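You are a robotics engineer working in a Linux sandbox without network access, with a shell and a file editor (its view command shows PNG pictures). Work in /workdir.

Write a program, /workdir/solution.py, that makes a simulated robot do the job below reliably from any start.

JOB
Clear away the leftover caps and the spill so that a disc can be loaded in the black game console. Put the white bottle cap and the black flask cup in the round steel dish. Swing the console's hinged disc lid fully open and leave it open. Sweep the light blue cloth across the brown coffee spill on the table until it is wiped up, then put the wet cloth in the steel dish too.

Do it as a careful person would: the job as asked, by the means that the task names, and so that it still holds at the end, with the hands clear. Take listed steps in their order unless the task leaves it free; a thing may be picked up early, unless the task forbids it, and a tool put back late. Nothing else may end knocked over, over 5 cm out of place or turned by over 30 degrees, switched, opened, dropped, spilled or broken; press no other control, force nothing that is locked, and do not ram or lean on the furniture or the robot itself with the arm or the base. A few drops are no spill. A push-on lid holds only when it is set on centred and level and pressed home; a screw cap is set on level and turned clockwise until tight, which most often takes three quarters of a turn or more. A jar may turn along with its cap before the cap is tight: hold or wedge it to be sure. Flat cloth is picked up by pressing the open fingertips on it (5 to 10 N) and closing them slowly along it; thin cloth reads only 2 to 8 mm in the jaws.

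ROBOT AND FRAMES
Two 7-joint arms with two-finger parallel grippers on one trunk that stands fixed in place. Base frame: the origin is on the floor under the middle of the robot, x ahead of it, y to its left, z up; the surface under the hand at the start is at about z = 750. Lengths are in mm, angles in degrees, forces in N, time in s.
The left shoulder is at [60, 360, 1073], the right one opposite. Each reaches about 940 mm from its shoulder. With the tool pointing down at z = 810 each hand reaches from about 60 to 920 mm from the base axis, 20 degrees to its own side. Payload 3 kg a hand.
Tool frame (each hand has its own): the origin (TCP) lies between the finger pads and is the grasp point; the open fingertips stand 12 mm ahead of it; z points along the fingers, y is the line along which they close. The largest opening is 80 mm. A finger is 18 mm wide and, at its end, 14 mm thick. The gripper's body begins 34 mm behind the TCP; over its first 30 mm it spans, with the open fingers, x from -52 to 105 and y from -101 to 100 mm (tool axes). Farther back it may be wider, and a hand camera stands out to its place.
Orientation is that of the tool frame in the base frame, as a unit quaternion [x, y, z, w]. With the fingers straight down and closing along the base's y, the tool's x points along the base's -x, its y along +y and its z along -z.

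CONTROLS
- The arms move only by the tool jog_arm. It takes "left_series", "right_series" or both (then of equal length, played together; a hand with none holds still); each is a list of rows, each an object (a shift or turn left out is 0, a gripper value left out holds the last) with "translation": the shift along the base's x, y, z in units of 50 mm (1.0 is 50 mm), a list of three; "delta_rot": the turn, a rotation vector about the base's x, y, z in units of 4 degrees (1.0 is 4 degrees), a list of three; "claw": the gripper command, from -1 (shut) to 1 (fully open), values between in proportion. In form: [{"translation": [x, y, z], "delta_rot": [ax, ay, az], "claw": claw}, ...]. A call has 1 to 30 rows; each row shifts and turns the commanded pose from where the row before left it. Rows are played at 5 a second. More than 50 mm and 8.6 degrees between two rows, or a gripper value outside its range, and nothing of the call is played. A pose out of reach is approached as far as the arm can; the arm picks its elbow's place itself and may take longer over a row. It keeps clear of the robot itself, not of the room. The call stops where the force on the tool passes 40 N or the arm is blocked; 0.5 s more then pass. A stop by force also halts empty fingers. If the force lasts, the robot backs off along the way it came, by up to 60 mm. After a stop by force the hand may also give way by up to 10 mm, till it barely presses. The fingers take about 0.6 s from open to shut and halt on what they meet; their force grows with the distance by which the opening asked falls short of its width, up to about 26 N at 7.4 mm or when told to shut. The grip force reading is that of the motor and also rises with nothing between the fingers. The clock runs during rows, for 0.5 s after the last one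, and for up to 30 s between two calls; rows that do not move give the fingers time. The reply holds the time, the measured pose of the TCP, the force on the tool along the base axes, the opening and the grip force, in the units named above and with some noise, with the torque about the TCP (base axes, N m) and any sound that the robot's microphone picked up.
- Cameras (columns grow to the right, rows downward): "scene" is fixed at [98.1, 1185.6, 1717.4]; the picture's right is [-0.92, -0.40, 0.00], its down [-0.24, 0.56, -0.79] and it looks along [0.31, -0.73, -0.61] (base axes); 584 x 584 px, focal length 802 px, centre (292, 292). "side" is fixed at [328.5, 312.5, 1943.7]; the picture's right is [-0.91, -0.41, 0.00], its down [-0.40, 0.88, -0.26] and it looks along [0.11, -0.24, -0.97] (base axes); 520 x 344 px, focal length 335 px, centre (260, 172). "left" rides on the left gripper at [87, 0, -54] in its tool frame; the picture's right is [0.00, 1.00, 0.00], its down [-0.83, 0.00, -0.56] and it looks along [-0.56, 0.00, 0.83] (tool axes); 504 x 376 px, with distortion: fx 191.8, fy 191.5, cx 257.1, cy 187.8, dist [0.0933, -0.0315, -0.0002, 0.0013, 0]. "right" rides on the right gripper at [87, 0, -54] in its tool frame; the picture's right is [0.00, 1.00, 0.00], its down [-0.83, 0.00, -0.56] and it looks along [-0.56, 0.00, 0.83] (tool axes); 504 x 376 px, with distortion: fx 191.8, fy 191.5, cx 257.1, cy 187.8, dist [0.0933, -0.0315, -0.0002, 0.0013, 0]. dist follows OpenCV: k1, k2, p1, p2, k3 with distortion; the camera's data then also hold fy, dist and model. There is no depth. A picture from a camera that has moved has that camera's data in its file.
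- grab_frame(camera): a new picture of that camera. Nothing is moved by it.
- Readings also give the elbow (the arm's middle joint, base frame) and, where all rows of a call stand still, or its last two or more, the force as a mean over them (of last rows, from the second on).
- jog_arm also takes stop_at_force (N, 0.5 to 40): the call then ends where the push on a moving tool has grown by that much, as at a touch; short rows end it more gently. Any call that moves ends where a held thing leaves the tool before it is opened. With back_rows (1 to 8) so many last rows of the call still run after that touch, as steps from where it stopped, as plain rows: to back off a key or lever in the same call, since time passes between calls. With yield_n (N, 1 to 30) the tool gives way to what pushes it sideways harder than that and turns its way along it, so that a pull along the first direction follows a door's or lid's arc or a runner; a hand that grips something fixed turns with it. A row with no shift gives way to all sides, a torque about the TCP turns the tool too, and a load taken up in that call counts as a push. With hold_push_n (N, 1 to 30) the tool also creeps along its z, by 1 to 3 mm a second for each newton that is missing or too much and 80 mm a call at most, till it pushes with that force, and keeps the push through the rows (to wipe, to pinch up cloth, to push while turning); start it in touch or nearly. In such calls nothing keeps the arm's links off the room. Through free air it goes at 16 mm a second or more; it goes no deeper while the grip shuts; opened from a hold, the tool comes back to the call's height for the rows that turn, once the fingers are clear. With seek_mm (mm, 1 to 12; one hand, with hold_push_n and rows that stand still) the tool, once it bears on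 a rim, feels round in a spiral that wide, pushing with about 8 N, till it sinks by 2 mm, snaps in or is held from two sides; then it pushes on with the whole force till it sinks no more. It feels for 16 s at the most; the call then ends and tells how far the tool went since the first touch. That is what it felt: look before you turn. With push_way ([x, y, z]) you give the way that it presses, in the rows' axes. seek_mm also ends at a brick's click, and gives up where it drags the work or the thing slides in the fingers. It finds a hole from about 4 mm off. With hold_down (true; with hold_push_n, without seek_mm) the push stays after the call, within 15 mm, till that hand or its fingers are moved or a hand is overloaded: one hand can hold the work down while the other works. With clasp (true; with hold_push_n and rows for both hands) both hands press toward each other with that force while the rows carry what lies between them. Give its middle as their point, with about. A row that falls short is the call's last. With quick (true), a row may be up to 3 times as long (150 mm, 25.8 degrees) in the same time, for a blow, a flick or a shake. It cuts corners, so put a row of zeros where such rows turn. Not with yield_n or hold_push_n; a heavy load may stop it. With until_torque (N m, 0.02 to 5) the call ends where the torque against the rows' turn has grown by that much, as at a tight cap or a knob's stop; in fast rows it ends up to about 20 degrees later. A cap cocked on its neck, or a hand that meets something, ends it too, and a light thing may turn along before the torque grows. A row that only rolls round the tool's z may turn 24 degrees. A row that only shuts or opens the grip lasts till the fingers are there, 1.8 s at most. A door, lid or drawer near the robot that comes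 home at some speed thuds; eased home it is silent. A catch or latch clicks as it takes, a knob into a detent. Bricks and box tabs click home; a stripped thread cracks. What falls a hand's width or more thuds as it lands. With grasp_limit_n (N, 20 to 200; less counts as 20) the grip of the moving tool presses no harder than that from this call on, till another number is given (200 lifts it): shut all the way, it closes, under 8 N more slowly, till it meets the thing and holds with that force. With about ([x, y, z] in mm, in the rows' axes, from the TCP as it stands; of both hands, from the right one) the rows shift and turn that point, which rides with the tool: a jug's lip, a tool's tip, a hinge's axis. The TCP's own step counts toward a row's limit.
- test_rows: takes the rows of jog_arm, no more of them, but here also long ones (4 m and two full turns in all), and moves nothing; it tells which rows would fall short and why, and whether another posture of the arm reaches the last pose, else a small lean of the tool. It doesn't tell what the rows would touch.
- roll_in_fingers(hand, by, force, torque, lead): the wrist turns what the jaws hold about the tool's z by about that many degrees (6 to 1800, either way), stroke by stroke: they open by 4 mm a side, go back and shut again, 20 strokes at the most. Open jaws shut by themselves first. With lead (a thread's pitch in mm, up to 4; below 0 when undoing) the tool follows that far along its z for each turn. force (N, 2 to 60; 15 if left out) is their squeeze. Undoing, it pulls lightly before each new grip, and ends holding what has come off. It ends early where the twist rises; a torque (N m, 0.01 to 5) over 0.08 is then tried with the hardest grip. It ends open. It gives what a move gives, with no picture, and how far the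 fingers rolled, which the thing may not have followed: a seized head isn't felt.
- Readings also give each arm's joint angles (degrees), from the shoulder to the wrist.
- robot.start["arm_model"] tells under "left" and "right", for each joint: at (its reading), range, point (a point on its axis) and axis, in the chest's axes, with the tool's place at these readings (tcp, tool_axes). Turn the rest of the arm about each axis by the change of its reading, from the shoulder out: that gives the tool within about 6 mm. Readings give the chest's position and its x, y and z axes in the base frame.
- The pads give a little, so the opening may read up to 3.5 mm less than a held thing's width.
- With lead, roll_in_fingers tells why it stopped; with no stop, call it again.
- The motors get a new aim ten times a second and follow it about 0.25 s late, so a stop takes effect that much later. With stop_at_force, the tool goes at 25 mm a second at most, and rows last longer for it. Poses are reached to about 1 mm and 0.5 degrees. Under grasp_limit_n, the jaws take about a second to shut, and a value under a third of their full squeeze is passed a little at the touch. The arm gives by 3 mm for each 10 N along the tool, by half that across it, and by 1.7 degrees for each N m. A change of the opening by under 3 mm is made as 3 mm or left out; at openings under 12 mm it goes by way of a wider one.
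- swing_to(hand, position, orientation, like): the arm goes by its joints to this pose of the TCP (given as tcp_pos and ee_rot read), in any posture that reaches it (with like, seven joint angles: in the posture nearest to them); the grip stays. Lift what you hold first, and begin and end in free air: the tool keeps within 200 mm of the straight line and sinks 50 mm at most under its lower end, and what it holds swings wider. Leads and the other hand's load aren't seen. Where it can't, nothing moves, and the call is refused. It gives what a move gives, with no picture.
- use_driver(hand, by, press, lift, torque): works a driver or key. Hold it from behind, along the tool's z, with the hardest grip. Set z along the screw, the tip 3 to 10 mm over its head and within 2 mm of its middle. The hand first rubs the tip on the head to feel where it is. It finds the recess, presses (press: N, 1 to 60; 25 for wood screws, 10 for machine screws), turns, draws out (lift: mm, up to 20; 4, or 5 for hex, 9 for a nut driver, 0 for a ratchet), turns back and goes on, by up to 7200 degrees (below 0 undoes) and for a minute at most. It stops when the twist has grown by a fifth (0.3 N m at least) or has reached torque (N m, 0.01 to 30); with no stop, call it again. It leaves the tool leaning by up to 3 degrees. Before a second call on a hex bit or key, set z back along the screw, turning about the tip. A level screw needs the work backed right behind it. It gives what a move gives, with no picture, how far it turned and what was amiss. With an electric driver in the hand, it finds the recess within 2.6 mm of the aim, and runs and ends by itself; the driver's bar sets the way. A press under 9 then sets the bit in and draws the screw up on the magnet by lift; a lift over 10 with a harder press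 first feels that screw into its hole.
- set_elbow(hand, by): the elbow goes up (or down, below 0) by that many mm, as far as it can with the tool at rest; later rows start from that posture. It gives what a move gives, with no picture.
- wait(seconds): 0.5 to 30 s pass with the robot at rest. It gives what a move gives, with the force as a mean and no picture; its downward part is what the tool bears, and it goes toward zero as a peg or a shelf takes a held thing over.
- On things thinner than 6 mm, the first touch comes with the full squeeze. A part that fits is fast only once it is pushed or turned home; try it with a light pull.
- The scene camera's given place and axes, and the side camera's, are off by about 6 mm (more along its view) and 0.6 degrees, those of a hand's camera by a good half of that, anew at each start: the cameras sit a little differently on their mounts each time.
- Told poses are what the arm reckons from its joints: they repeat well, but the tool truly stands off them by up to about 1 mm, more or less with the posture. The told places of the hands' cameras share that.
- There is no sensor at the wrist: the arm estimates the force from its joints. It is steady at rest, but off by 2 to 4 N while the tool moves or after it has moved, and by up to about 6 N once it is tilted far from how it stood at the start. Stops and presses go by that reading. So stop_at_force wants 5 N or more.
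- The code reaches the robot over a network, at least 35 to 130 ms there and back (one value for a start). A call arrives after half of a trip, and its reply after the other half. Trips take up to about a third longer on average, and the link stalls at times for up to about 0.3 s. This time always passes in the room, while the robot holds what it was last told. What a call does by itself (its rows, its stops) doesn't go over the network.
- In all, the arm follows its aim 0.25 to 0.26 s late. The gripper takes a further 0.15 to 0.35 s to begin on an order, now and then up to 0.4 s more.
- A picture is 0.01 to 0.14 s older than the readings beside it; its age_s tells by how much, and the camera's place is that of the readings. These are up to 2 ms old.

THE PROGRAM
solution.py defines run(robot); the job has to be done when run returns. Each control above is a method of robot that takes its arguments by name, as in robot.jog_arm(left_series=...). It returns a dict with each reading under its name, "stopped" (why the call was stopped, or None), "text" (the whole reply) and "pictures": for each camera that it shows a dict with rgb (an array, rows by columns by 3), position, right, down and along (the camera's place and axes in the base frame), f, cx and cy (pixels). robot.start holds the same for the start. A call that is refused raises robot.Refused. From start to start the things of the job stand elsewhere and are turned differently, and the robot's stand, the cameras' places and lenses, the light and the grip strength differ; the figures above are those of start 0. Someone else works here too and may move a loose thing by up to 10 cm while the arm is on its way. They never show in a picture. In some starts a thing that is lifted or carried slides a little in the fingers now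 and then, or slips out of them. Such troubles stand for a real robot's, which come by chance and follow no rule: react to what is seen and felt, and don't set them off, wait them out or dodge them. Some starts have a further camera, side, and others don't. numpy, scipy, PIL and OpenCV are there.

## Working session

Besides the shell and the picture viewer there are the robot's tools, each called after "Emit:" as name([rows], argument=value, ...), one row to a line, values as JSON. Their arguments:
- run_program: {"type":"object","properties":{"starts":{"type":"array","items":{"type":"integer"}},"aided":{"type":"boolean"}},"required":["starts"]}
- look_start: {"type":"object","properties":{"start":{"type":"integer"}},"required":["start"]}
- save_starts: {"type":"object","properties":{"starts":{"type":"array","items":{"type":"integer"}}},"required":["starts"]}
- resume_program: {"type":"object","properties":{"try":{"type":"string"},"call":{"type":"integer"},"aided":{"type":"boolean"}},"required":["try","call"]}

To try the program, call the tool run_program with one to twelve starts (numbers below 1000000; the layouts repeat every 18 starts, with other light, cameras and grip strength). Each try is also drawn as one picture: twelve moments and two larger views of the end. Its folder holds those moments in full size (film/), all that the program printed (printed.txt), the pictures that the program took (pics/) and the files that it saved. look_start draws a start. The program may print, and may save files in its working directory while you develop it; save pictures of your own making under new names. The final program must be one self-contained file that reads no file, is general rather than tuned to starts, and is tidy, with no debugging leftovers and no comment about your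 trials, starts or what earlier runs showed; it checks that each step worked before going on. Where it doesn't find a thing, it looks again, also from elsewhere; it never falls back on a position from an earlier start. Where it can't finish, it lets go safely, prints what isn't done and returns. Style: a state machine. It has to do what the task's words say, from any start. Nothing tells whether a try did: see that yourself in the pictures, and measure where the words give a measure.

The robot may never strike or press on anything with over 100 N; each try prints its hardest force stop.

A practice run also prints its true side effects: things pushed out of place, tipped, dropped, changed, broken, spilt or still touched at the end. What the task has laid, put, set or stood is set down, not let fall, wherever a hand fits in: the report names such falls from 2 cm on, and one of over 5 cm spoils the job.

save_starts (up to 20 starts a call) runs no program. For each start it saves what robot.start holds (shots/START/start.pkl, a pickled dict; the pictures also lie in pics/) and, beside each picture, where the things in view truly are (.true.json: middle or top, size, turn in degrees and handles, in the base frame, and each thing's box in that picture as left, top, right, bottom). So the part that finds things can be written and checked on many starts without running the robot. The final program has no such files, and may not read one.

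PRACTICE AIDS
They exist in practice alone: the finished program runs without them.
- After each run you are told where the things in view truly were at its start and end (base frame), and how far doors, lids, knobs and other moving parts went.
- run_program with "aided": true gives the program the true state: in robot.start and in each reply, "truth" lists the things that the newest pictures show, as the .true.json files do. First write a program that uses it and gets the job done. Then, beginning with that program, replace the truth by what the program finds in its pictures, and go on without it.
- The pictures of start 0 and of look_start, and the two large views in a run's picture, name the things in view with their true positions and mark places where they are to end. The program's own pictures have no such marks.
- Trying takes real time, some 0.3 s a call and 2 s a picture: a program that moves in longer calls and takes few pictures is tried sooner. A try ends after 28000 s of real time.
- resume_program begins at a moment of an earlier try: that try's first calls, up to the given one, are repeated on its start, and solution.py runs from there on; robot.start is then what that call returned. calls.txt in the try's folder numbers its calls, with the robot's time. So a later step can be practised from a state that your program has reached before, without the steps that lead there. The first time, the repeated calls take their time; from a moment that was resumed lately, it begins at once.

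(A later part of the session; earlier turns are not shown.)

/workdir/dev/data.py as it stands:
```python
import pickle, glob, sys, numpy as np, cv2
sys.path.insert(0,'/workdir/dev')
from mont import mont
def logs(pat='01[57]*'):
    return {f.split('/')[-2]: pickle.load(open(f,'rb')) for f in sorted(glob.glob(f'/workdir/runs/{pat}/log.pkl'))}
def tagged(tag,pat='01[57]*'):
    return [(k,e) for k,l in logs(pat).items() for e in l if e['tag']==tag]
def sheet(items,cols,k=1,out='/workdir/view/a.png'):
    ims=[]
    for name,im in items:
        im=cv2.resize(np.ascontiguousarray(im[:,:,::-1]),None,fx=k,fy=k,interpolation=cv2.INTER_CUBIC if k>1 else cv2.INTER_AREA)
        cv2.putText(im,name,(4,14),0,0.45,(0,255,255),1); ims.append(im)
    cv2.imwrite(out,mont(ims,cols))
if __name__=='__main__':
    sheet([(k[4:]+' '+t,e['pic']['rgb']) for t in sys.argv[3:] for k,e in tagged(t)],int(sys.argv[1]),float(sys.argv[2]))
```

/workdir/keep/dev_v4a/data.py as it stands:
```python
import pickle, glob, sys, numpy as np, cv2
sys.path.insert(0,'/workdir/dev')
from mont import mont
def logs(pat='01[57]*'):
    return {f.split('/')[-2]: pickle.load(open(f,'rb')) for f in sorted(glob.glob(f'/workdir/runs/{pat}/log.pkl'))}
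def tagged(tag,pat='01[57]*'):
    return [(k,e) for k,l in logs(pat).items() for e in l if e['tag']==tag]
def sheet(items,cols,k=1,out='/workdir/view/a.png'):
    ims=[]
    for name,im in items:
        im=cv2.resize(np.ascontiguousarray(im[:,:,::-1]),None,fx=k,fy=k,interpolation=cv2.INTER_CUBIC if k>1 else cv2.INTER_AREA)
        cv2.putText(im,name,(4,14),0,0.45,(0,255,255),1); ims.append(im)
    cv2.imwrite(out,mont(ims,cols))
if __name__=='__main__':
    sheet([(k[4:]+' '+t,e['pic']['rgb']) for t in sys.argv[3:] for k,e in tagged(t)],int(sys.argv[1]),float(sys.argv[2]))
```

Emit:
run_program(starts=[136,137,138,139,140,141])

```text
start 136: the program ran to its end; ended at 216 s after 108 calls; force stops 0; side effects: none; picture: runs/074_start136/film.png
truly, at the start (base frame, mm): bottle cap middle [800.0, 120.0, 819.0], turned -90.0 degrees; steel parts dish middle [390.0, -88.0, 771.0], turned 173.0 degrees; flask cup middle [870.0, 170.0, 844.0], turned -90.0 degrees; disc lid middle [846.0, 153.0, 809.0], turned to -0.0 degrees (shut 0.0, open 100.0); microfibre cloth middle [400.0, 378.0, 753.0], its own corners [[304.0, 461.0, 754.0], [316.0, 283.0, 753.0], [495.0, 295.0, 755.0], [484.0, 474.0, 753.0]], 100% lying open; alcohol bottle middle [730.0, -191.0, 846.0], turned 140.0 degrees; hook pick middle [595.0, -105.0, 758.0], turned 1.0 degrees; cotton bud middle [570.0, -58.0, 752.0], turned 17.0 degrees; wooden toothpick middle [565.0, -152.0, 751.0], turned 13.0 degrees; small glass dish middle [625.0, -195.0, 767.0], turned -90.0 degrees; console power plug middle [707.0, 2.0, 779.0], turned -90.0 degrees; torch button middle [545.0, 70.0, 770.0], slid to -0.0 (shut 0.0, open 2.0); console power button middle [772.0, 16.0,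 807.0], slid to -0.0 (shut 0.0, open 2.0); console power cord middle [742.0, -54.0, 763.0]; pocket torch middle [545.0, 85.0, 760.0], turned -90.0 degrees; right thumb stick middle [607.0, 591.0, 791.0], turned to 0.0 degrees (shut 0.0, open 20.0)
truly, at the end (base frame, mm): bottle cap middle [433.0, -64.0, 773.0], turned -99.0 degrees; steel parts dish middle [392.0, -85.0, 771.0], turned 171.0 degrees; flask cup middle [374.0, -68.0, 797.0], turned -137.0 degrees; disc lid middle [939.0, 153.0, 890.0], turned to 100.0 degrees (shut 0.0, open 100.0); microfibre cloth middle [418.0, -100.0, 797.0], its own corners [[438.0, -83.0, 782.0], [383.0, -106.0, 809.0], [444.0, -115.0, 770.0], [470.0, -85.0, 796.0]], 22% lying open; flowered mug middle [609.0, -670.0, 802.0], turned -131.0 degrees; torch button middle [545.0, 70.0, 770.0], slid to -0.0 (shut 0.0, open 2.0); pocket torch middle [545.0, 85.0, 760.0], turned -90.0 degrees; console video plug middle [615.0, 197.0, 755.0], turned -140.0 degrees
truly, parts that move: disc lid turns from 0 (shut) to 100 (open) degrees: -0 at the start, -0 to 100 on the way, 100 at the end; torch button slides from 0 (shut) to 2 (open) mm: -0 at the start, -0 to -0 on the way, -0 at the end; console power button slides from 0 (shut) to 2 (open) mm: -0 at the start, -0 to -0 on the way, -0 at the end; right thumb stick turns from 0 (shut) to 20 (open) degrees: 0 at the start, 0 to 0 on the way, 0 at the end; number four button slides from 0 (shut) to 2 (open) mm: -0 at the start, -0 to -0 on the way, -0 at the end; right stick dome turns from 0 (shut) to 20 (open) degrees: -0 at the start, -0 to -0 on the way, -0 at the end; number three button slides from 0 (shut) to 2 (open) mm: -0 at the start, -0 to -0 on the way, -0 at the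 end; number two button slides from 0 (shut) to 2 (open) mm: -0 at the start, -0 to -0 on the way, -0 at the end
All done.

start 137: the program ran to its end; ended at 197 s after 98 calls; force stops 0; side effects: none; picture: runs/074_start137/film.png
truly, at the start (base frame, mm): bottle cap middle [750.0, 170.0, 819.0], turned -90.0 degrees; steel parts dish middle [357.0, -99.0, 771.0], turned -140.0 degrees; flask cup middle [820.0, 220.0, 844.0], turned -90.0 degrees; disc lid middle [796.0, 203.0, 809.0], turned to -0.0 degrees (shut 0.0, open 100.0); microfibre cloth middle [350.0, 428.0, 753.0], its own corners [[254.0, 511.0, 754.0], [266.0, 333.0, 753.0], [445.0, 345.0, 755.0], [434.0, 524.0, 753.0]], 100% lying open; alcohol bottle middle [685.0, -172.0, 846.0], turned -102.0 degrees; hook pick middle [545.0, -55.0, 758.0], turned 1.0 degrees; wooden toothpick middle [515.0, -102.0, 751.0], turned 13.0 degrees; small glass dish middle [575.0, -145.0, 767.0], turned -90.0 degrees; cotton bud middle [520.0, -8.0, 752.0], turned 17.0 degrees
truly, at the end (base frame, mm): bottle cap middle [389.0, -108.0, 773.0], turned -121.0 degrees; steel parts dish middle [357.0, -99.0, 771.0], turned -140.0 degrees; flask cup middle [343.0, -78.0, 797.0], turned -140.0 degrees; disc lid middle [890.0, 203.0, 890.0], turned to 100.0 degrees (shut 0.0, open 100.0); microfibre cloth middle [378.0, -120.0, 800.0], its own corners [[414.0, -82.0, 767.0], [347.0, -130.0, 766.0], [410.0, -134.0, 778.0], [433.0, -109.0, 794.0]], 22% lying open; flowered mug middle [559.0, -620.0, 802.0], turned -132.0 degrees; torch button middle [495.0, 120.0, 770.0], slid to -0.0 (shut 0.0, open 2.0); pocket torch middle [495.0, 135.0, 760.0], turned -90.0 degrees; console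 video plug middle [565.0, 247.0, 755.0], turned -140.0 degrees
truly, parts that move: disc lid turns from 0 (shut) to 100 (open) degrees: -0 at the start, -0 to 100 on the way, 100 at the end; console power button slides from 0 (shut) to 2 (open) mm: -0 at the start, -0 to -0 on the way, -0 at the end; power strip switch turns from -12 (shut) to 12 (open) degrees: 12 at the start, 12 to 12 on the way, 12 at the end; torch button slides from 0 (shut) to 2 (open) mm: -0 at the start, -0 to -0 on the way, -0 at the end; monitor power button slides from 0 (shut) to 2 (open) mm: -0 at the start, -0 to -0 on the way, -0 at the end; disc spindle turns from 0 (shut) to 360 (open) degrees: 0 at the start, 0 to 0 on the way, 0 at the end; right thumb stick turns from 0 (shut) to 20 (open) degrees: 0 at the start, 0 to 0 on the way, 0 at the end; left thumb stick turns from 0 (shut) to 20 (open) degrees: 0 at the start, 0 to 0 on the way, 0 at the end
put_cap: stopped in row 7 (left hand): the held thing left the tool; the commanded pose is now the measured one
All done.

start 138: the program ran to its end; ended at 204 s after 101 calls; force stops 0; side effects: none; picture: runs/074_start138/film.png
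truly, at the start (base frame, mm): bottle cap middle [750.0, 170.0, 819.0], turned -90.0 degrees; steel parts dish middle [305.0, -27.0, 771.0], turned -156.0 degrees; flask cup middle [820.0, 220.0, 844.0], turned -90.0 degrees; disc lid middle [796.0, 203.0, 809.0], turned to -0.0 degrees (shut 0.0, open 100.0); microfibre cloth middle [350.0, 428.0, 753.0], its own corners [[254.0, 511.0, 754.0], [266.0, 333.0, 753.0], [445.0, 345.0, 755.0], [434.0, 524.0, 753.0]], 100% lying open; console video plug middle [565.0, 247.0, 755.0], turned -140.0 degrees; torch button middle [495.0, 120.0, 770.0], slid to -0.0 (shut 0.0, open 2.0); pocket torch middle [495.0, 135.0, 760.0], turned -90.0 degrees; video lead middle [662.0, 402.0, 754.0]; hook pick middle [545.0, -55.0, 758.0], turned 1.0 degrees
truly, at the end (base frame, mm): bottle cap middle [340.0, -5.0, 773.0], turned -95.0 degrees; steel parts dish middle [303.0, -21.0, 771.0], turned -151.0 degrees; flask cup middle [286.0, -3.0, 797.0], turned -139.0 degrees; disc lid middle [890.0, 203.0, 890.0], turned to 100.0 degrees (shut 0.0, open 100.0); microfibre cloth middle [318.0, -38.0, 802.0], its own corners [[350.0, -56.0, 767.0], [327.0, -7.0, 784.0], [294.0, -67.0, 768.0], [374.0, -34.0, 796.0]], 23% lying open; flowered mug middle [559.0, -620.0, 802.0], turned -131.0 degrees; torch button middle [495.0, 120.0, 770.0], slid to -0.0 (shut 0.0, open 2.0); pocket torch middle [495.0, 135.0, 760.0], turned -90.0 degrees; console video plug middle [565.0, 247.0, 755.0], turned -140.0 degrees; alcohol bottle middle [589.0, -279.0, 846.0], turned 42.0 degrees
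truly, parts that move: disc lid turns from 0 (shut) to 100 (open) degrees: -0 at the start, -0 to 100 on the way, 100 at the end; torch button slides from 0 (shut) to 2 (open) mm: -0 at the start, -0 to -0 on the way, -0 at the end; console power button slides from 0 (shut) to 2 (open) mm: -0 at the start, -0 to -0 on the way, -0 at the end; power strip switch turns from -12 (shut) to 12 (open) degrees: 12 at the start, 12 to 12 on the way, 12 at the end; monitor power button slides from 0 (shut) to 2 (open) mm: -0 at the start, -0 to -0 on the way, -0 at the end; monitor screen turns from -3 (shut) to 12 (open) degrees: -0 at the start, -0 to -0 on the way, -0 at the end; disc spindle turns from 0 (shut) to 360 (open) degrees: -0 at the start, -0 to -0 on the way, -0 at the end; right thumb stick turns from 0 (shut) to 20 (open) degrees: 0 at the start, 0 to 0 on the way, 0 at the end
All done.

start 139: the program ran to its end; ended at 225 s after 112 calls; force stops 0; side effects: none; picture: runs/074_start139/film.png
truly, at the start (base frame, mm): bottle cap middle [750.0, 120.0, 819.0], turned -90.0 degrees; steel parts dish middle [298.0, -150.0, 771.0], turned -36.0 degrees; flask cup middle [820.0, 170.0, 844.0], turned -90.0 degrees; disc lid middle [796.0, 153.0, 809.0], turned to -0.0 degrees (shut 0.0, open 100.0); microfibre cloth middle [350.0, 378.0, 753.0], its own corners [[254.0, 461.0, 754.0], [266.0, 283.0, 753.0], [445.0, 295.0, 755.0], [434.0, 474.0, 753.0]], 100% lying open; alcohol bottle middle [587.0, -309.0, 846.0], turned 147.0 degrees; small glass dish middle [575.0, -195.0, 767.0], turned -90.0 degrees; hook pick middle [545.0, -105.0, 758.0], turned 1.0 degrees; monitor screen middle [890.0, 520.0, 988.0], turned to -0.0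 degrees (shut -3.0, open 12.0); console power plug middle [657.0, 2.0, 779.0], turned -90.0 degrees; console power button middle [722.0, 16.0, 807.0], slid to -0.0 (shut 0.0, open 2.0); wooden toothpick middle [515.0, -152.0, 751.0], turned 13.0 degrees; cotton bud middle [520.0, -58.0, 752.0], turned 17.0 degrees; right thumb stick middle [557.0, 591.0, 791.0], turned to 0.0 degrees (shut 0.0, open 20.0); console power cord middle [692.0, -54.0, 763.0]; right stick dome middle [557.0, 591.0, 778.0], turned to 0.0 degrees (shut 0.0, open 20.0)
truly, at the end (base frame, mm): bottle cap middle [302.0, -183.0, 773.0], turned -178.0 degrees; steel parts dish middle [295.0, -146.0, 771.0], turned -40.0 degrees; flask cup middle [288.0, -122.0, 797.0], turned -143.0 degrees; disc lid middle [890.0, 153.0, 890.0], turned to 100.0 degrees (shut 0.0, open 100.0); microfibre cloth middle [288.0, -181.0, 790.0], its own corners [[347.0, -189.0, 788.0], [288.0, -162.0, 769.0], [333.0, -196.0, 779.0], [357.0, -132.0, 791.0]], 22% lying open; flowered mug middle [559.0, -670.0, 802.0], turned -131.0 degrees; torch button middle [495.0, 70.0, 770.0], slid to -0.0 (shut 0.0, open 2.0); console video plug middle [565.0, 197.0, 755.0], turned -140.0 degrees; pocket torch middle [495.0, 85.0, 760.0], turned -90.0 degrees; alcohol bottle middle [587.0, -309.0, 846.0], turned 147.0 degrees
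truly, parts that move: disc lid turns from 0 (shut) to 100 (open) degrees: -0 at the start, -0 to 100 on the way, 100 at the end; monitor screen turns from -3 (shut) to 12 (open) degrees: -0 at the start, -0 to -0 on the way, -0 at the end; console power button slides from 0 (shut) to 2 (open) mm: -0 at the start, -0 to -0 on the way, -0 at the end; right thumb stick turns from 0 (shut) to 20 (open) degrees: 0 at the start, 0 to 0 on the way, 0 at the end; right stick dome turns from 0 (shut) to 20 (open) degrees: 0 at the start, 0 to 0 on the way, 0 at the end; number four button slides from 0 (shut) to 2 (open) mm: -0 at the start, -0 to -0 on the way, -0 at the end; number three button slides from 0 (shut) to 2 (open) mm: -0 at the start, -0 to -0 on the way, -0 at the end; link button slides from 0 (shut) to 2 (open) mm: -0 at the start, -0 to -0 on the way, -0 at the end
put_cap: stopped in row 7 (left hand): the held thing left the tool; the commanded pose is now the measured one
All done.

start 140: the program ran to its end; ended at 201 s after 102 calls; force stops 0; side effects: none; picture: runs/074_start140/film.png
truly, at the start (base frame, mm): bottle cap middle [750.0, 170.0, 819.0], turned -90.0 degrees; steel parts dish middle [308.0, 16.0, 771.0], turned -79.0 degrees; flask cup middle [820.0, 220.0, 844.0], turned -90.0 degrees; disc lid middle [796.0, 203.0, 809.0], turned to -0.0 degrees (shut 0.0, open 100.0); microfibre cloth middle [350.0, 428.0, 753.0], its own corners [[254.0, 511.0, 754.0], [266.0, 333.0, 753.0], [445.0, 345.0, 755.0], [434.0, 524.0, 753.0]], 100% lying open; console video plug middle [565.0, 247.0, 755.0], turned -140.0 degrees; small glass dish middle [575.0, -145.0, 767.0], turned -90.0 degrees; hook pick middle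 [545.0, -55.0, 758.0], turned 1.0 degrees; video lead middle [662.0, 402.0, 754.0]; wooden toothpick middle [515.0, -102.0, 751.0], turned 13.0 degrees; console power button middle [722.0, 66.0, 807.0], slid to -0.0 (shut 0.0, open 2.0); console power plug middle [657.0, 52.0, 779.0], turned -90.0 degrees; cotton bud middle [520.0, -8.0, 752.0], turned 17.0 degrees; torch button middle [495.0, 120.0, 770.0], slid to -0.0 (shut 0.0, open 2.0); pocket torch middle [495.0, 135.0, 760.0], turned -90.0 degrees; console power cord middle [692.0, -4.0, 763.0]
truly, at the end (base frame, mm): bottle cap middle [345.0, 36.0, 773.0], turned -88.0 degrees; steel parts dish middle [307.0, 19.0, 771.0], turned -77.0 degrees; flask cup middle [290.0, 37.0, 797.0], turned -131.0 degrees; disc lid middle [889.0, 203.0, 890.0], turned to 100.0 degrees (shut 0.0, open 100.0); microfibre cloth middle [325.0, 11.0, 807.0], its own corners [[363.0, -6.0, 776.0], [328.0, 43.0, 782.0], [280.0, -32.0, 767.0], [386.0, -4.0, 788.0]], 26% lying open; flowered mug middle [559.0, -620.0, 802.0], turned -131.0 degrees; torch button middle [495.0, 120.0, 770.0], slid to -0.0 (shut 0.0, open 2.0); pocket torch middle [495.0, 135.0, 760.0], turned -90.0 degrees; alcohol bottle middle [592.0, -353.0, 846.0], turned -153.0 degrees; console video plug middle [565.0, 247.0, 755.0], turned -140.0 degrees
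truly, parts that move: disc lid turns from 0 (shut) to 100 (open) degrees: -0 at the start, -0 to 100 on the way, 100 at the end; console power button slides from 0 (shut) to 2 (open) mm: -0 at the start, -0 to -0 on the way, -0 at the end; torch button slides from 0 (shut) to 2 (open) mm: -0 at the start, -0 to -0 on the way, -0 at the end; right thumb stick turns from 0 (shut) to 20 (open) degrees: 0 at the start, 0 to 0 on the way, 0 at the end; right stick dome turns from 0 (shut) to 20 (open) degrees: 0 at the start, 0 to 0 on the way, 0 at the end; number four button slides from 0 (shut) to 2 (open) mm: -0 at the start, -0 to -0 on the way, -0 at the end; power strip switch turns from -12 (shut) to 12 (open) degrees: 12 at the start, 12 to 12 on the way, 12 at the end; monitor power button slides from 0 (shut) to 2 (open) mm: -0 at the start, -0 to -0 on the way, -0 at the end
All done.

start 141: the program ran to its end; ended at 207 s after 108 calls; force stops 0; side effects: none; picture: runs/074_start141/film.png
truly, at the start (base frame, mm): bottle cap middle [800.0, 220.0, 819.0], turned -90.0 degrees; steel parts dish middle [377.0, 82.0, 771.0], turned -101.0 degrees; flask cup middle [870.0, 270.0, 844.0], turned -90.0 degrees; disc lid middle [846.0, 253.0, 809.0], turned to -0.0 degrees (shut 0.0, open 100.0); microfibre cloth middle [400.0, 478.0, 753.0], its own corners [[304.0, 561.0, 754.0], [316.0, 383.0, 753.0], [495.0, 395.0, 755.0], [484.0, 574.0, 753.0]], 100% lying open; alcohol bottle middle [555.0, -211.0, 846.0], turned 0.0 degrees; console video plug middle [615.0, 297.0, 755.0], turned -140.0 degrees
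truly, at the end (base frame, mm): bottle cap middle [412.0, 116.0, 773.0], turned -114.0 degrees; steel parts dish middle [376.0, 86.0, 771.0], turned -101.0 degrees; flask cup middle [358.0, 103.0, 797.0], turned -124.0 degrees; disc lid middle [940.0, 253.0, 890.0], turned to 100.0 degrees (shut 0.0, open 100.0); microfibre cloth middle [384.0, 59.0, 795.0], its own corners [[395.0, 125.0, 782.0], [381.0, 68.0, 828.0], [427.0, 68.0, 767.0], [443.0, 108.0, 796.0]], 24% lying open; flowered mug middle [609.0, -570.0, 802.0], turned -132.0 degrees; torch button middle [545.0, 170.0, 770.0], slid to -0.0 (shut 0.0, open 2.0); pocket torch middle [545.0, 185.0, 760.0], turned -90.0 degrees; console video plug middle [615.0, 297.0, 755.0], turned -140.0 degrees; cotton bud middle [570.0, 42.0, 752.0], turned 17.0 degrees
truly, parts that move: disc lid turns from 0 (shut) to 100 (open) degrees: -0 at the start, -0 to 100 on the way, 100 at the end; console power button slides from 0 (shut) to 2 (open) mm: -0 at the start, -0 to -0 on the way, -0 at the end; torch button slides from 0 (shut) to 2 (open) mm: -0 at the start, -0 to -0 on the way, -0 at the end; power strip switch turns from -12 (shut) to 12 (open) degrees: 12 at the start, 12 to 12 on the way, 12 at the end; monitor power button slides from 0 (shut) to 2 (open) mm: -0 at the start, -0 to -0 on the way, -0 at the end; monitor screen turns from -3 (shut) to 12 (open) degrees: -0 at the start, -0 to -0 on the way, -0 at the end; disc spindle turns from 0 (shut) to 360 (open) degrees: 0 at the start, 0 to 0 on the way, 0 at the end; right thumb stick turns from 0 (shut) to 20 (open) degrees: 0 at the start, 0 to 0 on the way, 0 at the end
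All done.
```

```bash
cd /workdir && ls runs/074_start136 runs/074_start136/film; ls runs/074_start136/pics | tail -4; cat dev/sh.py; cat dev/ends.py; python3 -c "
from PIL import Image
print(Image.open('runs/074_start136/film.png').size)"
```

```text
runs/074_start136:
calls.txt
film
film.png
pics
printed.txt
solution.py

runs/074_start136/film:
00_0s.png
01_12s.png
02_32s.png
03_45s.png
04_64s.png
05_77s.png
06_100s.png
07_120s.png
08_148s.png
09_167s.png
10_203s.png
11_216s.png
123_left.json
123_left.png
130_left.json
130_left.png
import sys; sys.path.insert(0,'/workdir/dev')
from data import *
from PIL import Image
items=[]
for a in sys.argv[1:]:
    r,idx=a.split(':'); fs=sorted(glob.glob(f'/workdir/runs/{r}*/pics/*left.png'))
    items+=[(r+' '+fs[int(i)].split('/')[-1][:3],np.array(Image.open(fs[int(i)]).convert('RGB'))) for i in idx.split(',')]
sheet(items,3,1)
exec(open('/workdir/dev/t1.py').read())
items=[]
for k,l in logs(sys.argv[1]).items():
    cam=Camera(); cam.calibrate(l[0]['pic'])
    es=[e for e in l if e['tag'].startswith('check_cloth/sight')]
    for e in (es[1:2]+es[-1:] if len(sys.argv)>2 else es[-1:]):
        v=View(e['pic'],cam,e['gap']); d=e['found'].get('dish'); d=e['places']['dish'] if d is None else d
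        im=v.read(v.rgb,grid(d,DISH_RIM,125,1))[::-1,::-1]
        im=np.ascontiguousarray(np.clip(im*(170/np.percentile(im,90)),0,255).astype(np.uint8)); cv2.circle(im,(125,125),75,(255,255,0),1)
        items.append((k[9:],im))
sheet(items,6,1)
(1280, 1000)
```

View /workdir/runs/074_start140/film.png

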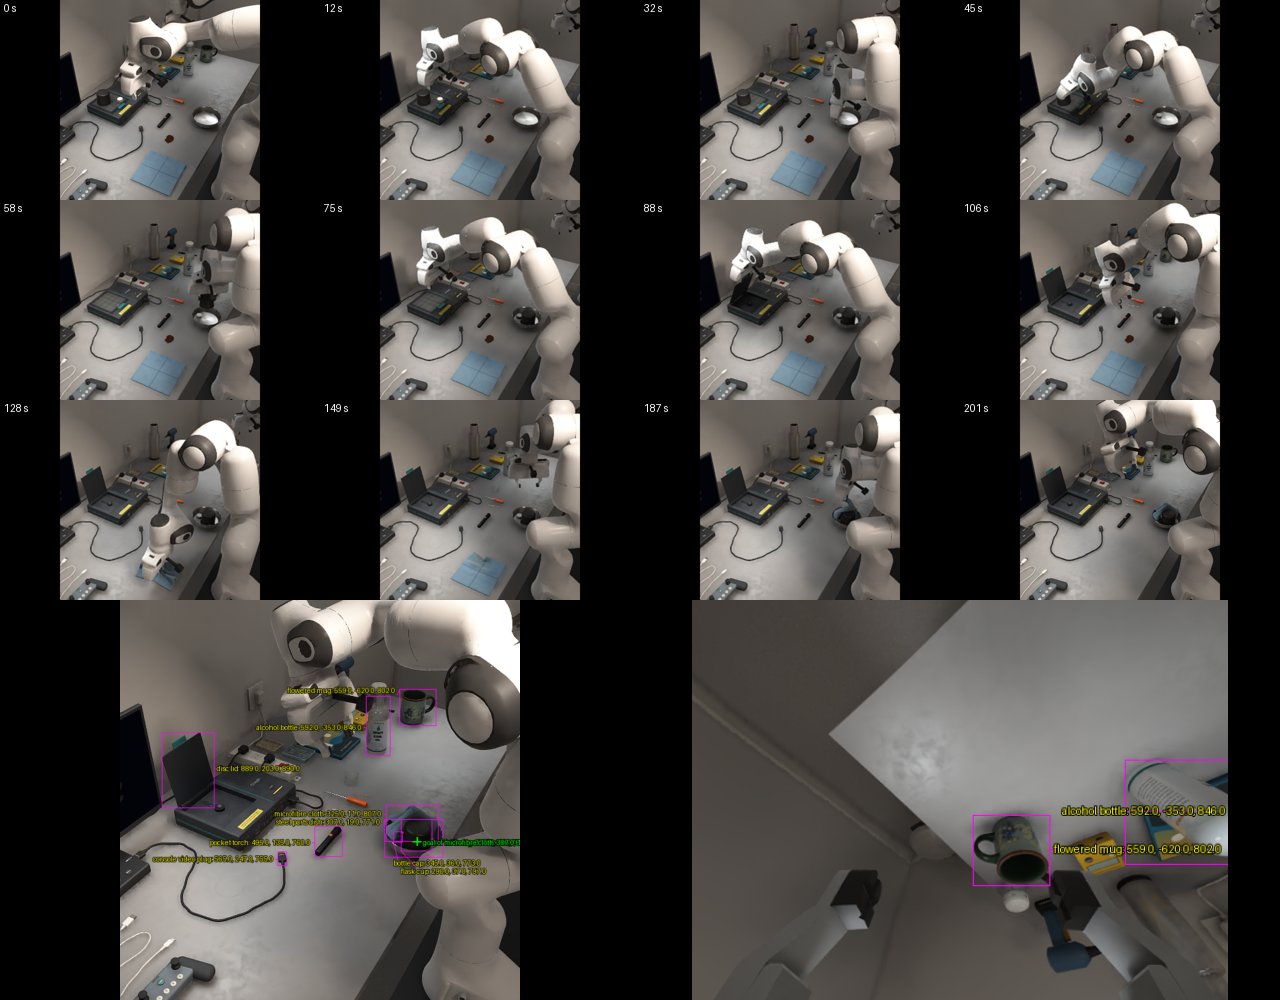

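```bash
cd /workdir && cat > dev/fin.py <<'E'
import sys,glob,json
import numpy as np
from PIL import Image, ImageDraw
runs=sorted(glob.glob('/workdir/runs/'+sys.argv[1]))
W=420
out=Image.new('RGB',(3*W,((len(runs)+2)//3)*(2*330)))
for i,r in enumerate(runs):
    a=Image.open(sorted(glob.glob(r+'/film/*.png'))[-1]).convert('RGB')
    s=a.size[0]
    a=a.crop((0,int(s*.2),s,s)).resize((W,330),Image.LANCZOS)
    b=Image.open(sorted(glob.glob(r+'/pics/*left.png'))[-1]).convert('RGB').crop((126,60,386,264)).resize((W,330),Image.LANCZOS)
    for k,im in enumerate((a,b)):
        v=np.array(im).astype(float); v=np.clip(v*190/np.percentile(v,92),0,255).astype(np.uint8)
        im=Image.fromarray(v); ImageDraw.Draw(im).text((4,4),r.split('/')[-1],fill=(255,255,0))
        out.paste(im,((i%3)*W,(i//3)*660+k*330))
out.save('/workdir/view/a.png')
E
python3 dev/fin.py '074*'
```

```text
(no output)
```

View /workdir/view/a.png

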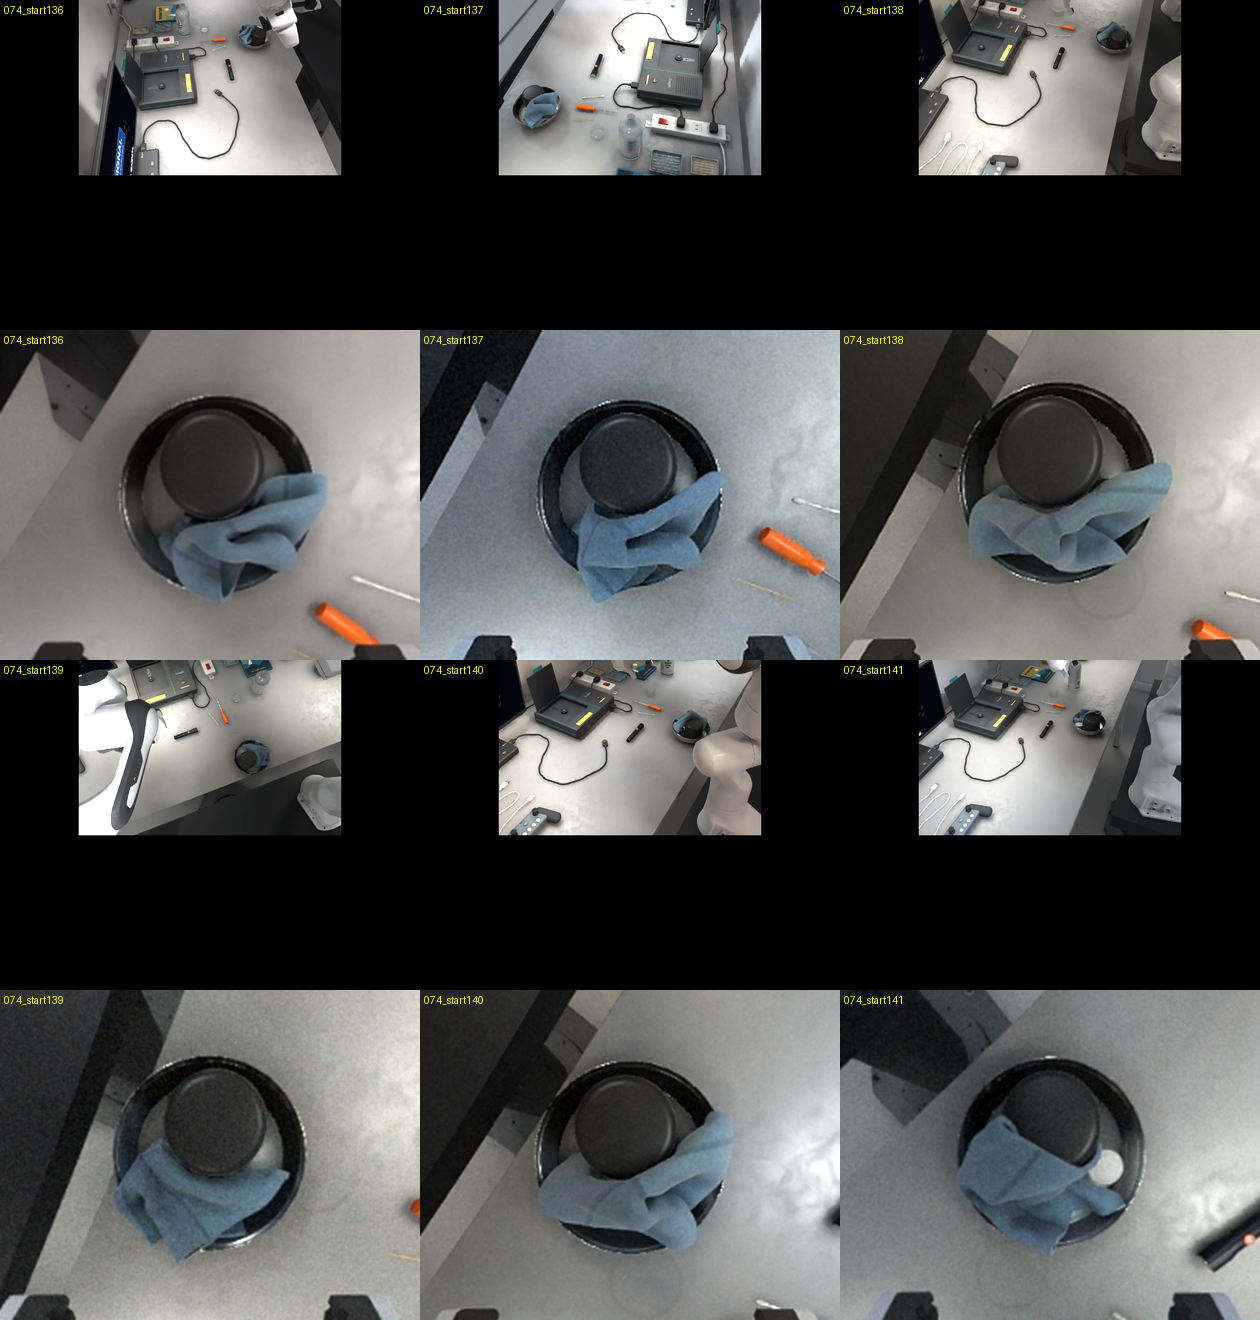

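Emit:
run_program(starts=[142,143,144,145,146,147])

```text
start 142: the program ran to its end; ended at 264 s after 124 calls; force stops 0; side effects: none; picture: runs/075_start142/film.png
truly, at the start (base frame, mm): bottle cap middle [750.0, 170.0, 819.0], turned -90.0 degrees; steel parts dish middle [375.0, -205.0, 771.0], turned 0.0 degrees; flask cup middle [820.0, 220.0, 844.0], turned -90.0 degrees; disc lid middle [796.0, 203.0, 809.0], turned to -0.0 degrees (shut 0.0, open 100.0); microfibre cloth middle [350.0, 428.0, 753.0], its own corners [[254.0, 511.0, 754.0], [266.0, 333.0, 753.0], [445.0, 345.0, 755.0], [434.0, 524.0, 753.0]], 100% lying open; right thumb stick middle [557.0, 641.0, 791.0], turned to 0.0 degrees (shut 0.0, open 20.0)
truly, at the end (base frame, mm): bottle cap middle [423.0, -198.0, 773.0], turned -102.0 degrees; steel parts dish middle [376.0, -203.0, 771.0], turned 3.0 degrees; flask cup middle [369.0, -179.0, 797.0], turned -141.0 degrees; disc lid middle [890.0, 203.0, 890.0], turned to 100.0 degrees (shut 0.0, open 100.0); microfibre cloth middle [380.0, -242.0, 789.0], its own corners [[407.0, -207.0, 767.0], [334.0, -270.0, 763.0], [385.0, -217.0, 766.0], [459.0, -227.0, 789.0]], 24% lying open; flowered mug middle [559.0, -620.0, 802.0], turned -131.0 degrees; pocket torch middle [495.0, 135.0, 760.0], turned -90.0 degrees; console video plug middle [565.0, 247.0, 755.0], turned -140.0 degrees
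truly, parts that move: disc lid turns from 0 (shut) to 100 (open) degrees: -0 at the start, -0 to 100 on the way, 100 at the end; right thumb stick turns from 0 (shut) to 20 (open) degrees: 0 at the start, 0 to 0 on the way, 0 at the end; console power button slides from 0 (shut) to 2 (open) mm: -0 at the start, -0 to -0 on the way, -0 at the end; blue case lid turns from 0 (shut) to 178 (open) degrees: -0 at the start, -0 to -0 on the way, -0 at the end; tester switch slides from 0 (shut) to 12 (open) mm: 0 at the start, 0 to 0 on the way, 0 at the end; power strip switch turns from -12 (shut) to 12 (open) degrees: 12 at the start, 12 to 12 on the way, 12 at the end; monitor power button slides from 0 (shut) to 2 (open) mm: -0 at the start, -0 to -0 on the way, -0 at the end; monitor screen turns from -3 (shut) to 12 (open) degrees: -0 at the start, -0 to -0 on the way, -0 at the end
fold_cloth: the cloth is not in the fingers
All done.

start 143: the program ran to its end; ended at 205 s after 99 calls; force stops 0; side effects: none; picture: runs/075_start143/film.png
truly, at the start (base frame, mm): bottle cap middle [750.0, 170.0, 819.0], turned -90.0 degrees; steel parts dish middle [371.0, -71.0, 771.0], turned -76.0 degrees; flask cup middle [820.0, 220.0, 844.0], turned -90.0 degrees; disc lid middle [796.0, 203.0, 809.0], turned to -0.0 degrees (shut 0.0, open 100.0); microfibre cloth middle [350.0, 428.0, 753.0], its own corners [[254.0, 511.0, 754.0], [266.0, 333.0, 753.0], [445.0, 345.0, 755.0], [434.0, 524.0, 753.0]], 100% lying open; alcohol bottle middle [569.0, -257.0, 846.0], turned -133.0 degrees; small glass dish middle [575.0, -145.0, 767.0], turned -90.0 degrees; hook pick middle [545.0, -55.0, 758.0], turned 1.0 degrees; wooden toothpick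 middle [515.0, -102.0, 751.0], turned 13.0 degrees; cotton bud middle [520.0, -8.0, 752.0], turned 17.0 degrees; console video plug middle [565.0, 247.0, 755.0], turned -140.0 degrees; console power plug middle [657.0, 52.0, 779.0], turned -90.0 degrees; console power button middle [722.0, 66.0, 807.0], slid to -0.0 (shut 0.0, open 2.0); video lead middle [662.0, 402.0, 754.0]; console power cord middle [692.0, -4.0, 763.0]
truly, at the end (base frame, mm): bottle cap middle [413.0, -62.0, 773.0], turned -97.0 degrees; steel parts dish middle [371.0, -71.0, 771.0], turned -76.0 degrees; flask cup middle [355.0, -53.0, 797.0], turned -137.0 degrees; disc lid middle [890.0, 203.0, 890.0], turned to 100.0 degrees (shut 0.0, open 100.0); microfibre cloth middle [371.0, -94.0, 802.0], its own corners [[401.0, -27.0, 792.0], [356.0, -64.0, 841.0], [409.0, -101.0, 767.0], [446.0, -85.0, 811.0]], 31% lying open; flowered mug middle [559.0, -620.0, 802.0], turned -131.0 degrees; torch button middle [495.0, 120.0, 770.0], slid to -0.0 (shut 0.0, open 2.0); pocket torch middle [495.0, 135.0, 760.0], turned -90.0 degrees; console video plug middle [565.0, 247.0, 755.0], turned -140.0 degrees; alcohol bottle middle [569.0, -257.0, 846.0], turned -133.0 degrees
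truly, parts that move: disc lid turns from 0 (shut) to 100 (open) degrees: -0 at the start, -0 to 100 on the way, 100 at the end; console power button slides from 0 (shut) to 2 (open) mm: -0 at the start, -0 to -0 on the way, -0 at the end; torch button slides from 0 (shut) to 2 (open) mm: -0 at the start, -0 to -0 on the way, -0 at the end; power strip switch turns from -12 (shut) to 12 (open) degrees: 12 at the start, 12 to 12 on the way, 12 at the end; monitor power button slides from 0 (shut) to 2 (open) mm: -0 at the start, -0 to -0 on the way, -0 at the end; disc spindle turns from 0 (shut) to 360 (open) degrees: -0 at the start, -0 to -0 on the way, -0 at the end; right thumb stick turns from 0 (shut) to 20 (open) degrees: 0 at the start, 0 to 0 on the way, 0 at the end; number three button slides from 0 (shut) to 2 (open) mm: -0 at the start, -0 to -0 on the way, -0 at the end
All done.

start 144: the program ran to its end; ended at 217 s after 102 calls; force stops 0; side effects: none; picture: runs/075_start144/film.png
truly, at the start (base frame, mm): bottle cap middle [750.0, 220.0, 819.0], turned -90.0 degrees; steel parts dish middle [298.0, -114.0, 771.0], turned -105.0 degrees; flask cup middle [820.0, 270.0, 844.0], turned -90.0 degrees; disc lid middle [796.0, 253.0, 809.0], turned to -0.0 degrees (shut 0.0, open 100.0); microfibre cloth middle [350.0, 478.0, 753.0], its own corners [[254.0, 561.0, 754.0], [266.0, 383.0, 753.0], [445.0, 395.0, 755.0], [434.0, 574.0, 753.0]], 100% lying open; console video plug middle [565.0, 297.0, 755.0], turned -140.0 degrees; video lead middle [662.0, 451.0, 754.0]; alcohol bottle middle [571.0, -226.0, 846.0], turned -30.0 degrees; hook pick middle [545.0, -5.0, 758.0], turned 1.0 degrees; wooden toothpick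 middle [515.0, -52.0, 751.0], turned 13.0 degrees; torch button middle [495.0, 170.0, 770.0], slid to -0.0 (shut 0.0, open 2.0); small glass dish middle [575.0, -95.0, 767.0], turned -90.0 degrees; pocket torch middle [495.0, 185.0, 760.0], turned -90.0 degrees; cotton bud middle [520.0, 42.0, 752.0], turned 17.0 degrees; right thumb stick middle [557.0, 691.0, 791.0], turned to 0.0 degrees (shut 0.0, open 20.0); console power plug middle [657.0, 102.0, 779.0], turned -90.0 degrees
truly, at the end (base frame, mm): bottle cap middle [339.0, -99.0, 773.0], turned -100.0 degrees; steel parts dish middle [296.0, -108.0, 771.0], turned -105.0 degrees; flask cup middle [280.0, -88.0, 799.0], turned -148.0 degrees; disc lid middle [890.0, 253.0, 890.0], turned to 100.0 degrees (shut 0.0, open 100.0); microfibre cloth middle [328.0, -122.0, 796.0], its own corners [[323.0, -153.0, 766.0], [302.0, -104.0, 842.0], [291.0, -180.0, 801.0], [355.0, -171.0, 806.0]], 23% lying open; flowered mug middle [559.0, -570.0, 802.0], turned -132.0 degrees; torch button middle [495.0, 170.0, 770.0], slid to -0.0 (shut 0.0, open 2.0); pocket torch middle [495.0, 185.0, 760.0], turned -90.0 degrees; console video plug middle [565.0, 297.0, 755.0], turned -140.0 degrees; cotton bud middle [520.0, 42.0, 752.0], turned 17.0 degrees; console power plug middle [657.0, 102.0, 779.0], turned -90.0 degrees; hook pick middle [545.0, -5.0, 758.0], turned 1.0 degrees; console power button middle [722.0, 116.0, 807.0], slid to -0.0 (shut 0.0, open 2.0)
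truly, parts that move: disc lid turns from 0 (shut) to 100 (open) degrees: -0 at the start, -0 to 100 on the way, 100 at the end; torch button slides from 0 (shut) to 2 (open) mm: -0 at the start, -0 to -0 on the way, -0 at the end; right thumb stick turns from 0 (shut) to 20 (open) degrees: 0 at the start, 0 to 0 on the way, 0 at the end; right stick dome turns from 0 (shut) to 20 (open) degrees: -0 at the start, -0 to -0 on the way, -0 at the end; number four button slides from 0 (shut) to 2 (open) mm: -0 at the start, -0 to -0 on the way, -0 at the end; console power button slides from 0 (shut) to 2 (open) mm: -0 at the start, -0 to -0 on the way, -0 at the end; power strip switch turns from -12 (shut) to 12 (open) degrees: 12 at the start, 12 to 12 on the way, 12 at the end; blue case lid turns from 0 (shut) to 178 (open) degrees: -0 at the start, -0 to -0 on the way, -0 at the end
All done.

start 145: the program ran to its end; ended at 244 s after 120 calls; force stops 0; side effects: none; picture: runs/075_start145/film.png
truly, at the start (base frame, mm): bottle cap middle [750.0, 220.0, 819.0], turned -90.0 degrees; steel parts dish middle [313.0, -23.0, 771.0], turned -128.0 degrees; flask cup middle [820.0, 270.0, 844.0], turned -90.0 degrees; disc lid middle [796.0, 253.0, 809.0], turned to -0.0 degrees (shut 0.0, open 100.0); microfibre cloth middle [350.0, 478.0, 753.0], its own corners [[254.0, 561.0, 754.0], [266.0, 383.0, 753.0], [445.0, 395.0, 755.0], [434.0, 574.0, 753.0]], 100% lying open; alcohol bottle middle [500.0, -190.0, 846.0], turned 60.0 degrees; hook pick middle [545.0, -5.0, 758.0], turned 1.0 degrees; small glass dish middle [575.0, -95.0, 767.0], turned -90.0 degrees; wooden toothpick middle [515.0, -52.0, 751.0], turned 13.0 degrees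; cotton bud middle [520.0, 42.0, 752.0], turned 17.0 degrees; console power plug middle [657.0, 102.0, 779.0], turned -90.0 degrees; console power button middle [722.0, 116.0, 807.0], slid to -0.0 (shut 0.0, open 2.0); torch button middle [495.0, 170.0, 770.0], slid to -0.0 (shut 0.0, open 2.0); console power cord middle [692.0, 46.0, 763.0]; power strip switch middle [772.0, -25.0, 783.0], turned to 12.0 degrees (shut -12.0, open 12.0); pocket torch middle [495.0, 185.0, 760.0], turned -90.0 degrees
truly, at the end (base frame, mm): bottle cap middle [354.0, -15.0, 773.0], turned -95.0 degrees; steel parts dish middle [312.0, -21.0, 771.0], turned -130.0 degrees; flask cup middle [298.0, -1.0, 797.0], turned -141.0 degrees; disc lid middle [890.0, 253.0, 890.0], turned to 100.0 degrees (shut 0.0, open 100.0); microfibre cloth middle [305.0, -56.0, 788.0], its own corners [[299.0, -51.0, 767.0], [291.0, -39.0, 787.0], [354.0, -63.0, 767.0], [373.0, -19.0, 793.0]], 22% lying open; flowered mug middle [559.0, -570.0, 802.0], turned -131.0 degrees; torch button middle [495.0, 170.0, 770.0], slid to -0.0 (shut 0.0, open 2.0); pocket torch middle [495.0, 185.0, 760.0], turned -90.0 degrees; console video plug middle [565.0, 297.0, 755.0], turned -140.0 degrees; cotton bud middle [520.0, 42.0, 752.0], turned 17.0 degrees; console power plug middle [657.0, 102.0, 779.0], turned -90.0 degrees; hook pick middle [545.0, -5.0, 758.0], turned 1.0 degrees; console power button middle [722.0, 116.0, 807.0], slid to -0.0 (shut 0.0, open 2.0)
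truly, parts that move: disc lid turns from 0 (shut) to 100 (open) degrees: -0 at the start, -0 to 100 on the way, 100 at the end; console power button slides from 0 (shut) to 2 (open) mm: -0 at the start, -0 to -0 on the way, -0 at the end; torch button slides from 0 (shut) to 2 (open) mm: -0 at the start, -0 to -0 on the way, -0 at the end; power strip switch turns from -12 (shut) to 12 (open) degrees: 12 at the start, 12 to 12 on the way, 12 at the end; monitor power button slides from 0 (shut) to 2 (open) mm: -0 at the start, -0 to -0 on the way, -0 at the end; monitor screen turns from -3 (shut) to 12 (open) degrees: -0 at the start, -0 to -0 on the way, -0 at the end; disc spindle turns from 0 (shut) to 360 (open) degrees: -0 at the start, -0 to -0 on the way, -0 at the end; right thumb stick turns from 0 (shut) to 20 (open) degrees: 0 at the start, 0 to 0 on the way, 0 at the end
take_cloth: stopped in row 17 (left hand): the held thing left the tool; the commanded pose is now the measured one
All done.

start 146: the program ran to its end; ended at 214 s after 106 calls; force stops 0; side effects: none; picture: runs/075_start146/film.png
truly, at the start (base frame, mm): bottle cap middle [750.0, 220.0, 819.0], turned -90.0 degrees; steel parts dish middle [310.0, 0.0, 771.0], turned -21.0 degrees; flask cup middle [820.0, 270.0, 844.0], turned -90.0 degrees; disc lid middle [796.0, 253.0, 809.0], turned to -0.0 degrees (shut 0.0, open 100.0); microfibre cloth middle [350.0, 478.0, 753.0], its own corners [[254.0, 561.0, 754.0], [266.0, 383.0, 753.0], [445.0, 395.0, 755.0], [434.0, 574.0, 753.0]], 100% lying open; alcohol bottle middle [495.0, -180.0, 846.0], turned -122.0 degrees; console power button middle [722.0, 116.0, 807.0], slid to -0.0 (shut 0.0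, open 2.0); power strip switch middle [772.0, -25.0, 783.0], turned to 12.0 degrees (shut -12.0, open 12.0); console power plug middle [657.0, 102.0, 779.0], turned -90.0 degrees; small glass dish middle [575.0, -95.0, 767.0], turned -90.0 degrees; console power cord middle [692.0, 46.0, 763.0]; console mains plug middle [825.0, -18.0, 785.0], turned -90.0 degrees; hook pick middle [545.0, -5.0, 758.0], turned 1.0 degrees; wooden toothpick middle [515.0, -52.0, 751.0], turned 13.0 degrees; cotton bud middle [520.0, 42.0, 752.0], turned 17.0 degrees; cotton bud middle [796.0, -122.0, 754.0], turned 2.0 degrees
truly, at the end (base frame, mm): bottle cap middle [351.0, 21.0, 773.0], turned -107.0 degrees; steel parts dish middle [309.0, 2.0, 771.0], turned -21.0 degrees; flask cup middle [292.0, 20.0, 797.0], turned -139.0 degrees; disc lid middle [890.0, 253.0, 890.0], turned to 100.0 degrees (shut 0.0, open 100.0); microfibre cloth middle [326.0, -20.0, 797.0], its own corners [[369.0, 8.0, 767.0], [295.0, -26.0, 766.0], [355.0, -35.0, 767.0], [373.0, 4.0, 779.0]], 20% lying open; flowered mug middle [559.0, -570.0, 802.0], turned -131.0 degrees; torch button middle [495.0, 170.0, 770.0], slid to -0.0 (shut 0.0, open 2.0); pocket torch middle [495.0, 185.0, 760.0], turned -90.0 degrees; console video plug middle [565.0, 297.0, 755.0], turned -140.0 degrees; cotton bud middle [520.0, 42.0, 752.0], turned 17.0 degrees; console power plug middle [657.0, 102.0, 779.0], turned -90.0 degrees; hook pick middle [545.0, -5.0, 758.0], turned 1.0 degrees; console power button middle [722.0, 116.0, 807.0], slid to -0.0 (shut 0.0, open 2.0)
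truly, parts that move: disc lid turns from 0 (shut) to 100 (open) degrees: -0 at the start, -0 to 100 on the way, 100 at the end; console power button slides from 0 (shut) to 2 (open) mm: -0 at the start, -0 to -0 on the way, -0 at the end; power strip switch turns from -12 (shut) to 12 (open) degrees: 12 at the start, 12 to 12 on the way, 12 at the end; torch button slides from 0 (shut) to 2 (open) mm: -0 at the start, -0 to -0 on the way, -0 at the end; monitor power button slides from 0 (shut) to 2 (open) mm: -0 at the start, -0 to -0 on the way, -0 at the end; disc spindle turns from 0 (shut) to 360 (open) degrees: 0 at the start, 0 to 0 on the way, 0 at the end; right thumb stick turns from 0 (shut) to 20 (open) degrees: 0 at the start, 0 to 0 on the way, 0 at the end; number four button slides from 0 (shut) to 2 (open) mm: -0 at the start, -0 to -0 on the way, -0 at the end
All done.

start 147: the program ran to its end; ended at 215 s after 108 calls; force stops 0; side effects: none; picture: runs/075_start147/film.png
truly, at the start (base frame, mm): bottle cap middle [750.0, 170.0, 819.0], turned -90.0 degrees; steel parts dish middle [323.0, 59.0, 771.0], turned -123.0 degrees; flask cup middle [820.0, 220.0, 844.0], turned -90.0 degrees; disc lid middle [796.0, 203.0, 809.0], turned to -0.0 degrees (shut 0.0, open 100.0); microfibre cloth middle [350.0, 428.0, 753.0], its own corners [[254.0, 511.0, 754.0], [266.0, 333.0, 753.0], [445.0, 345.0, 755.0], [434.0, 524.0, 753.0]], 100% lying open; hook pick middle [545.0, -55.0, 758.0], turned 1.0 degrees; console power plug middle [657.0, 52.0, 779.0], turned -90.0 degrees; cotton bud middle [520.0, -8.0, 752.0], turned 17.0 degrees; console power button middle [722.0, 66.0, 807.0], slid to -0.0 (shut 0.0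, open 2.0); small glass dish middle [575.0, -145.0, 767.0], turned -90.0 degrees; wooden toothpick middle [515.0, -102.0, 751.0], turned 13.0 degrees; torch button middle [495.0, 120.0, 770.0], slid to -0.0 (shut 0.0, open 2.0); console power cord middle [692.0, -4.0, 763.0]; alcohol bottle middle [511.0, -301.0, 846.0], turned -70.0 degrees; pocket torch middle [495.0, 135.0, 760.0], turned -90.0 degrees; power strip switch middle [772.0, -75.0, 783.0], turned to 12.0 degrees (shut -12.0, open 12.0)
truly, at the end (base frame, mm): bottle cap middle [363.0, 84.0, 774.0], turned -93.0 degrees; steel parts dish middle [322.0, 61.0, 771.0], turned -122.0 degrees; flask cup middle [302.0, 77.0, 797.0], turned -123.0 degrees; disc lid middle [890.0, 203.0, 890.0], turned to 100.0 degrees (shut 0.0, open 100.0); microfibre cloth middle [350.0, 64.0, 794.0], its own corners [[355.0, 66.0, 767.0], [312.0, 72.0, 833.0], [318.0, -1.0, 775.0], [348.0, -19.0, 789.0]], 27% lying open; flowered mug middle [559.0, -620.0, 802.0], turned -131.0 degrees; torch button middle [495.0, 120.0, 770.0], slid to -0.0 (shut 0.0, open 2.0); alcohol bottle middle [511.0, -301.0, 846.0], turned -70.0 degrees; pocket torch middle [495.0, 135.0, 760.0], turned -90.0 degrees; console video plug middle [565.0, 247.0, 755.0], turned -140.0 degrees; cotton bud middle [520.0, -8.0, 752.0], turned 17.0 degrees
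truly, parts that move: disc lid turns from 0 (shut) to 100 (open) degrees: -0 at the start, -0 to 100 on the way, 100 at the end; console power button slides from 0 (shut) to 2 (open) mm: -0 at the start, -0 to -0 on the way, -0 at the end; torch button slides from 0 (shut) to 2 (open) mm: -0 at the start, -0 to -0 on the way, -0 at the end; power strip switch turns from -12 (shut) to 12 (open) degrees: 12 at the start, 12 to 12 on the way, 12 at the end; monitor power button slides from 0 (shut) to 2 (open) mm: -0 at the start, -0 to -0 on the way, -0 at the end; disc spindle turns from 0 (shut) to 360 (open) degrees: 0 at the start, 0 to 0 on the way, 0 at the end; number four button slides from 0 (shut) to 2 (open) mm: -0 at the start, -0 to -0 on the way, -0 at the end; number three button slides from 0 (shut) to 2 (open) mm: -0 at the start, -0 to -0 on the way, -0 at the end
All done.
```

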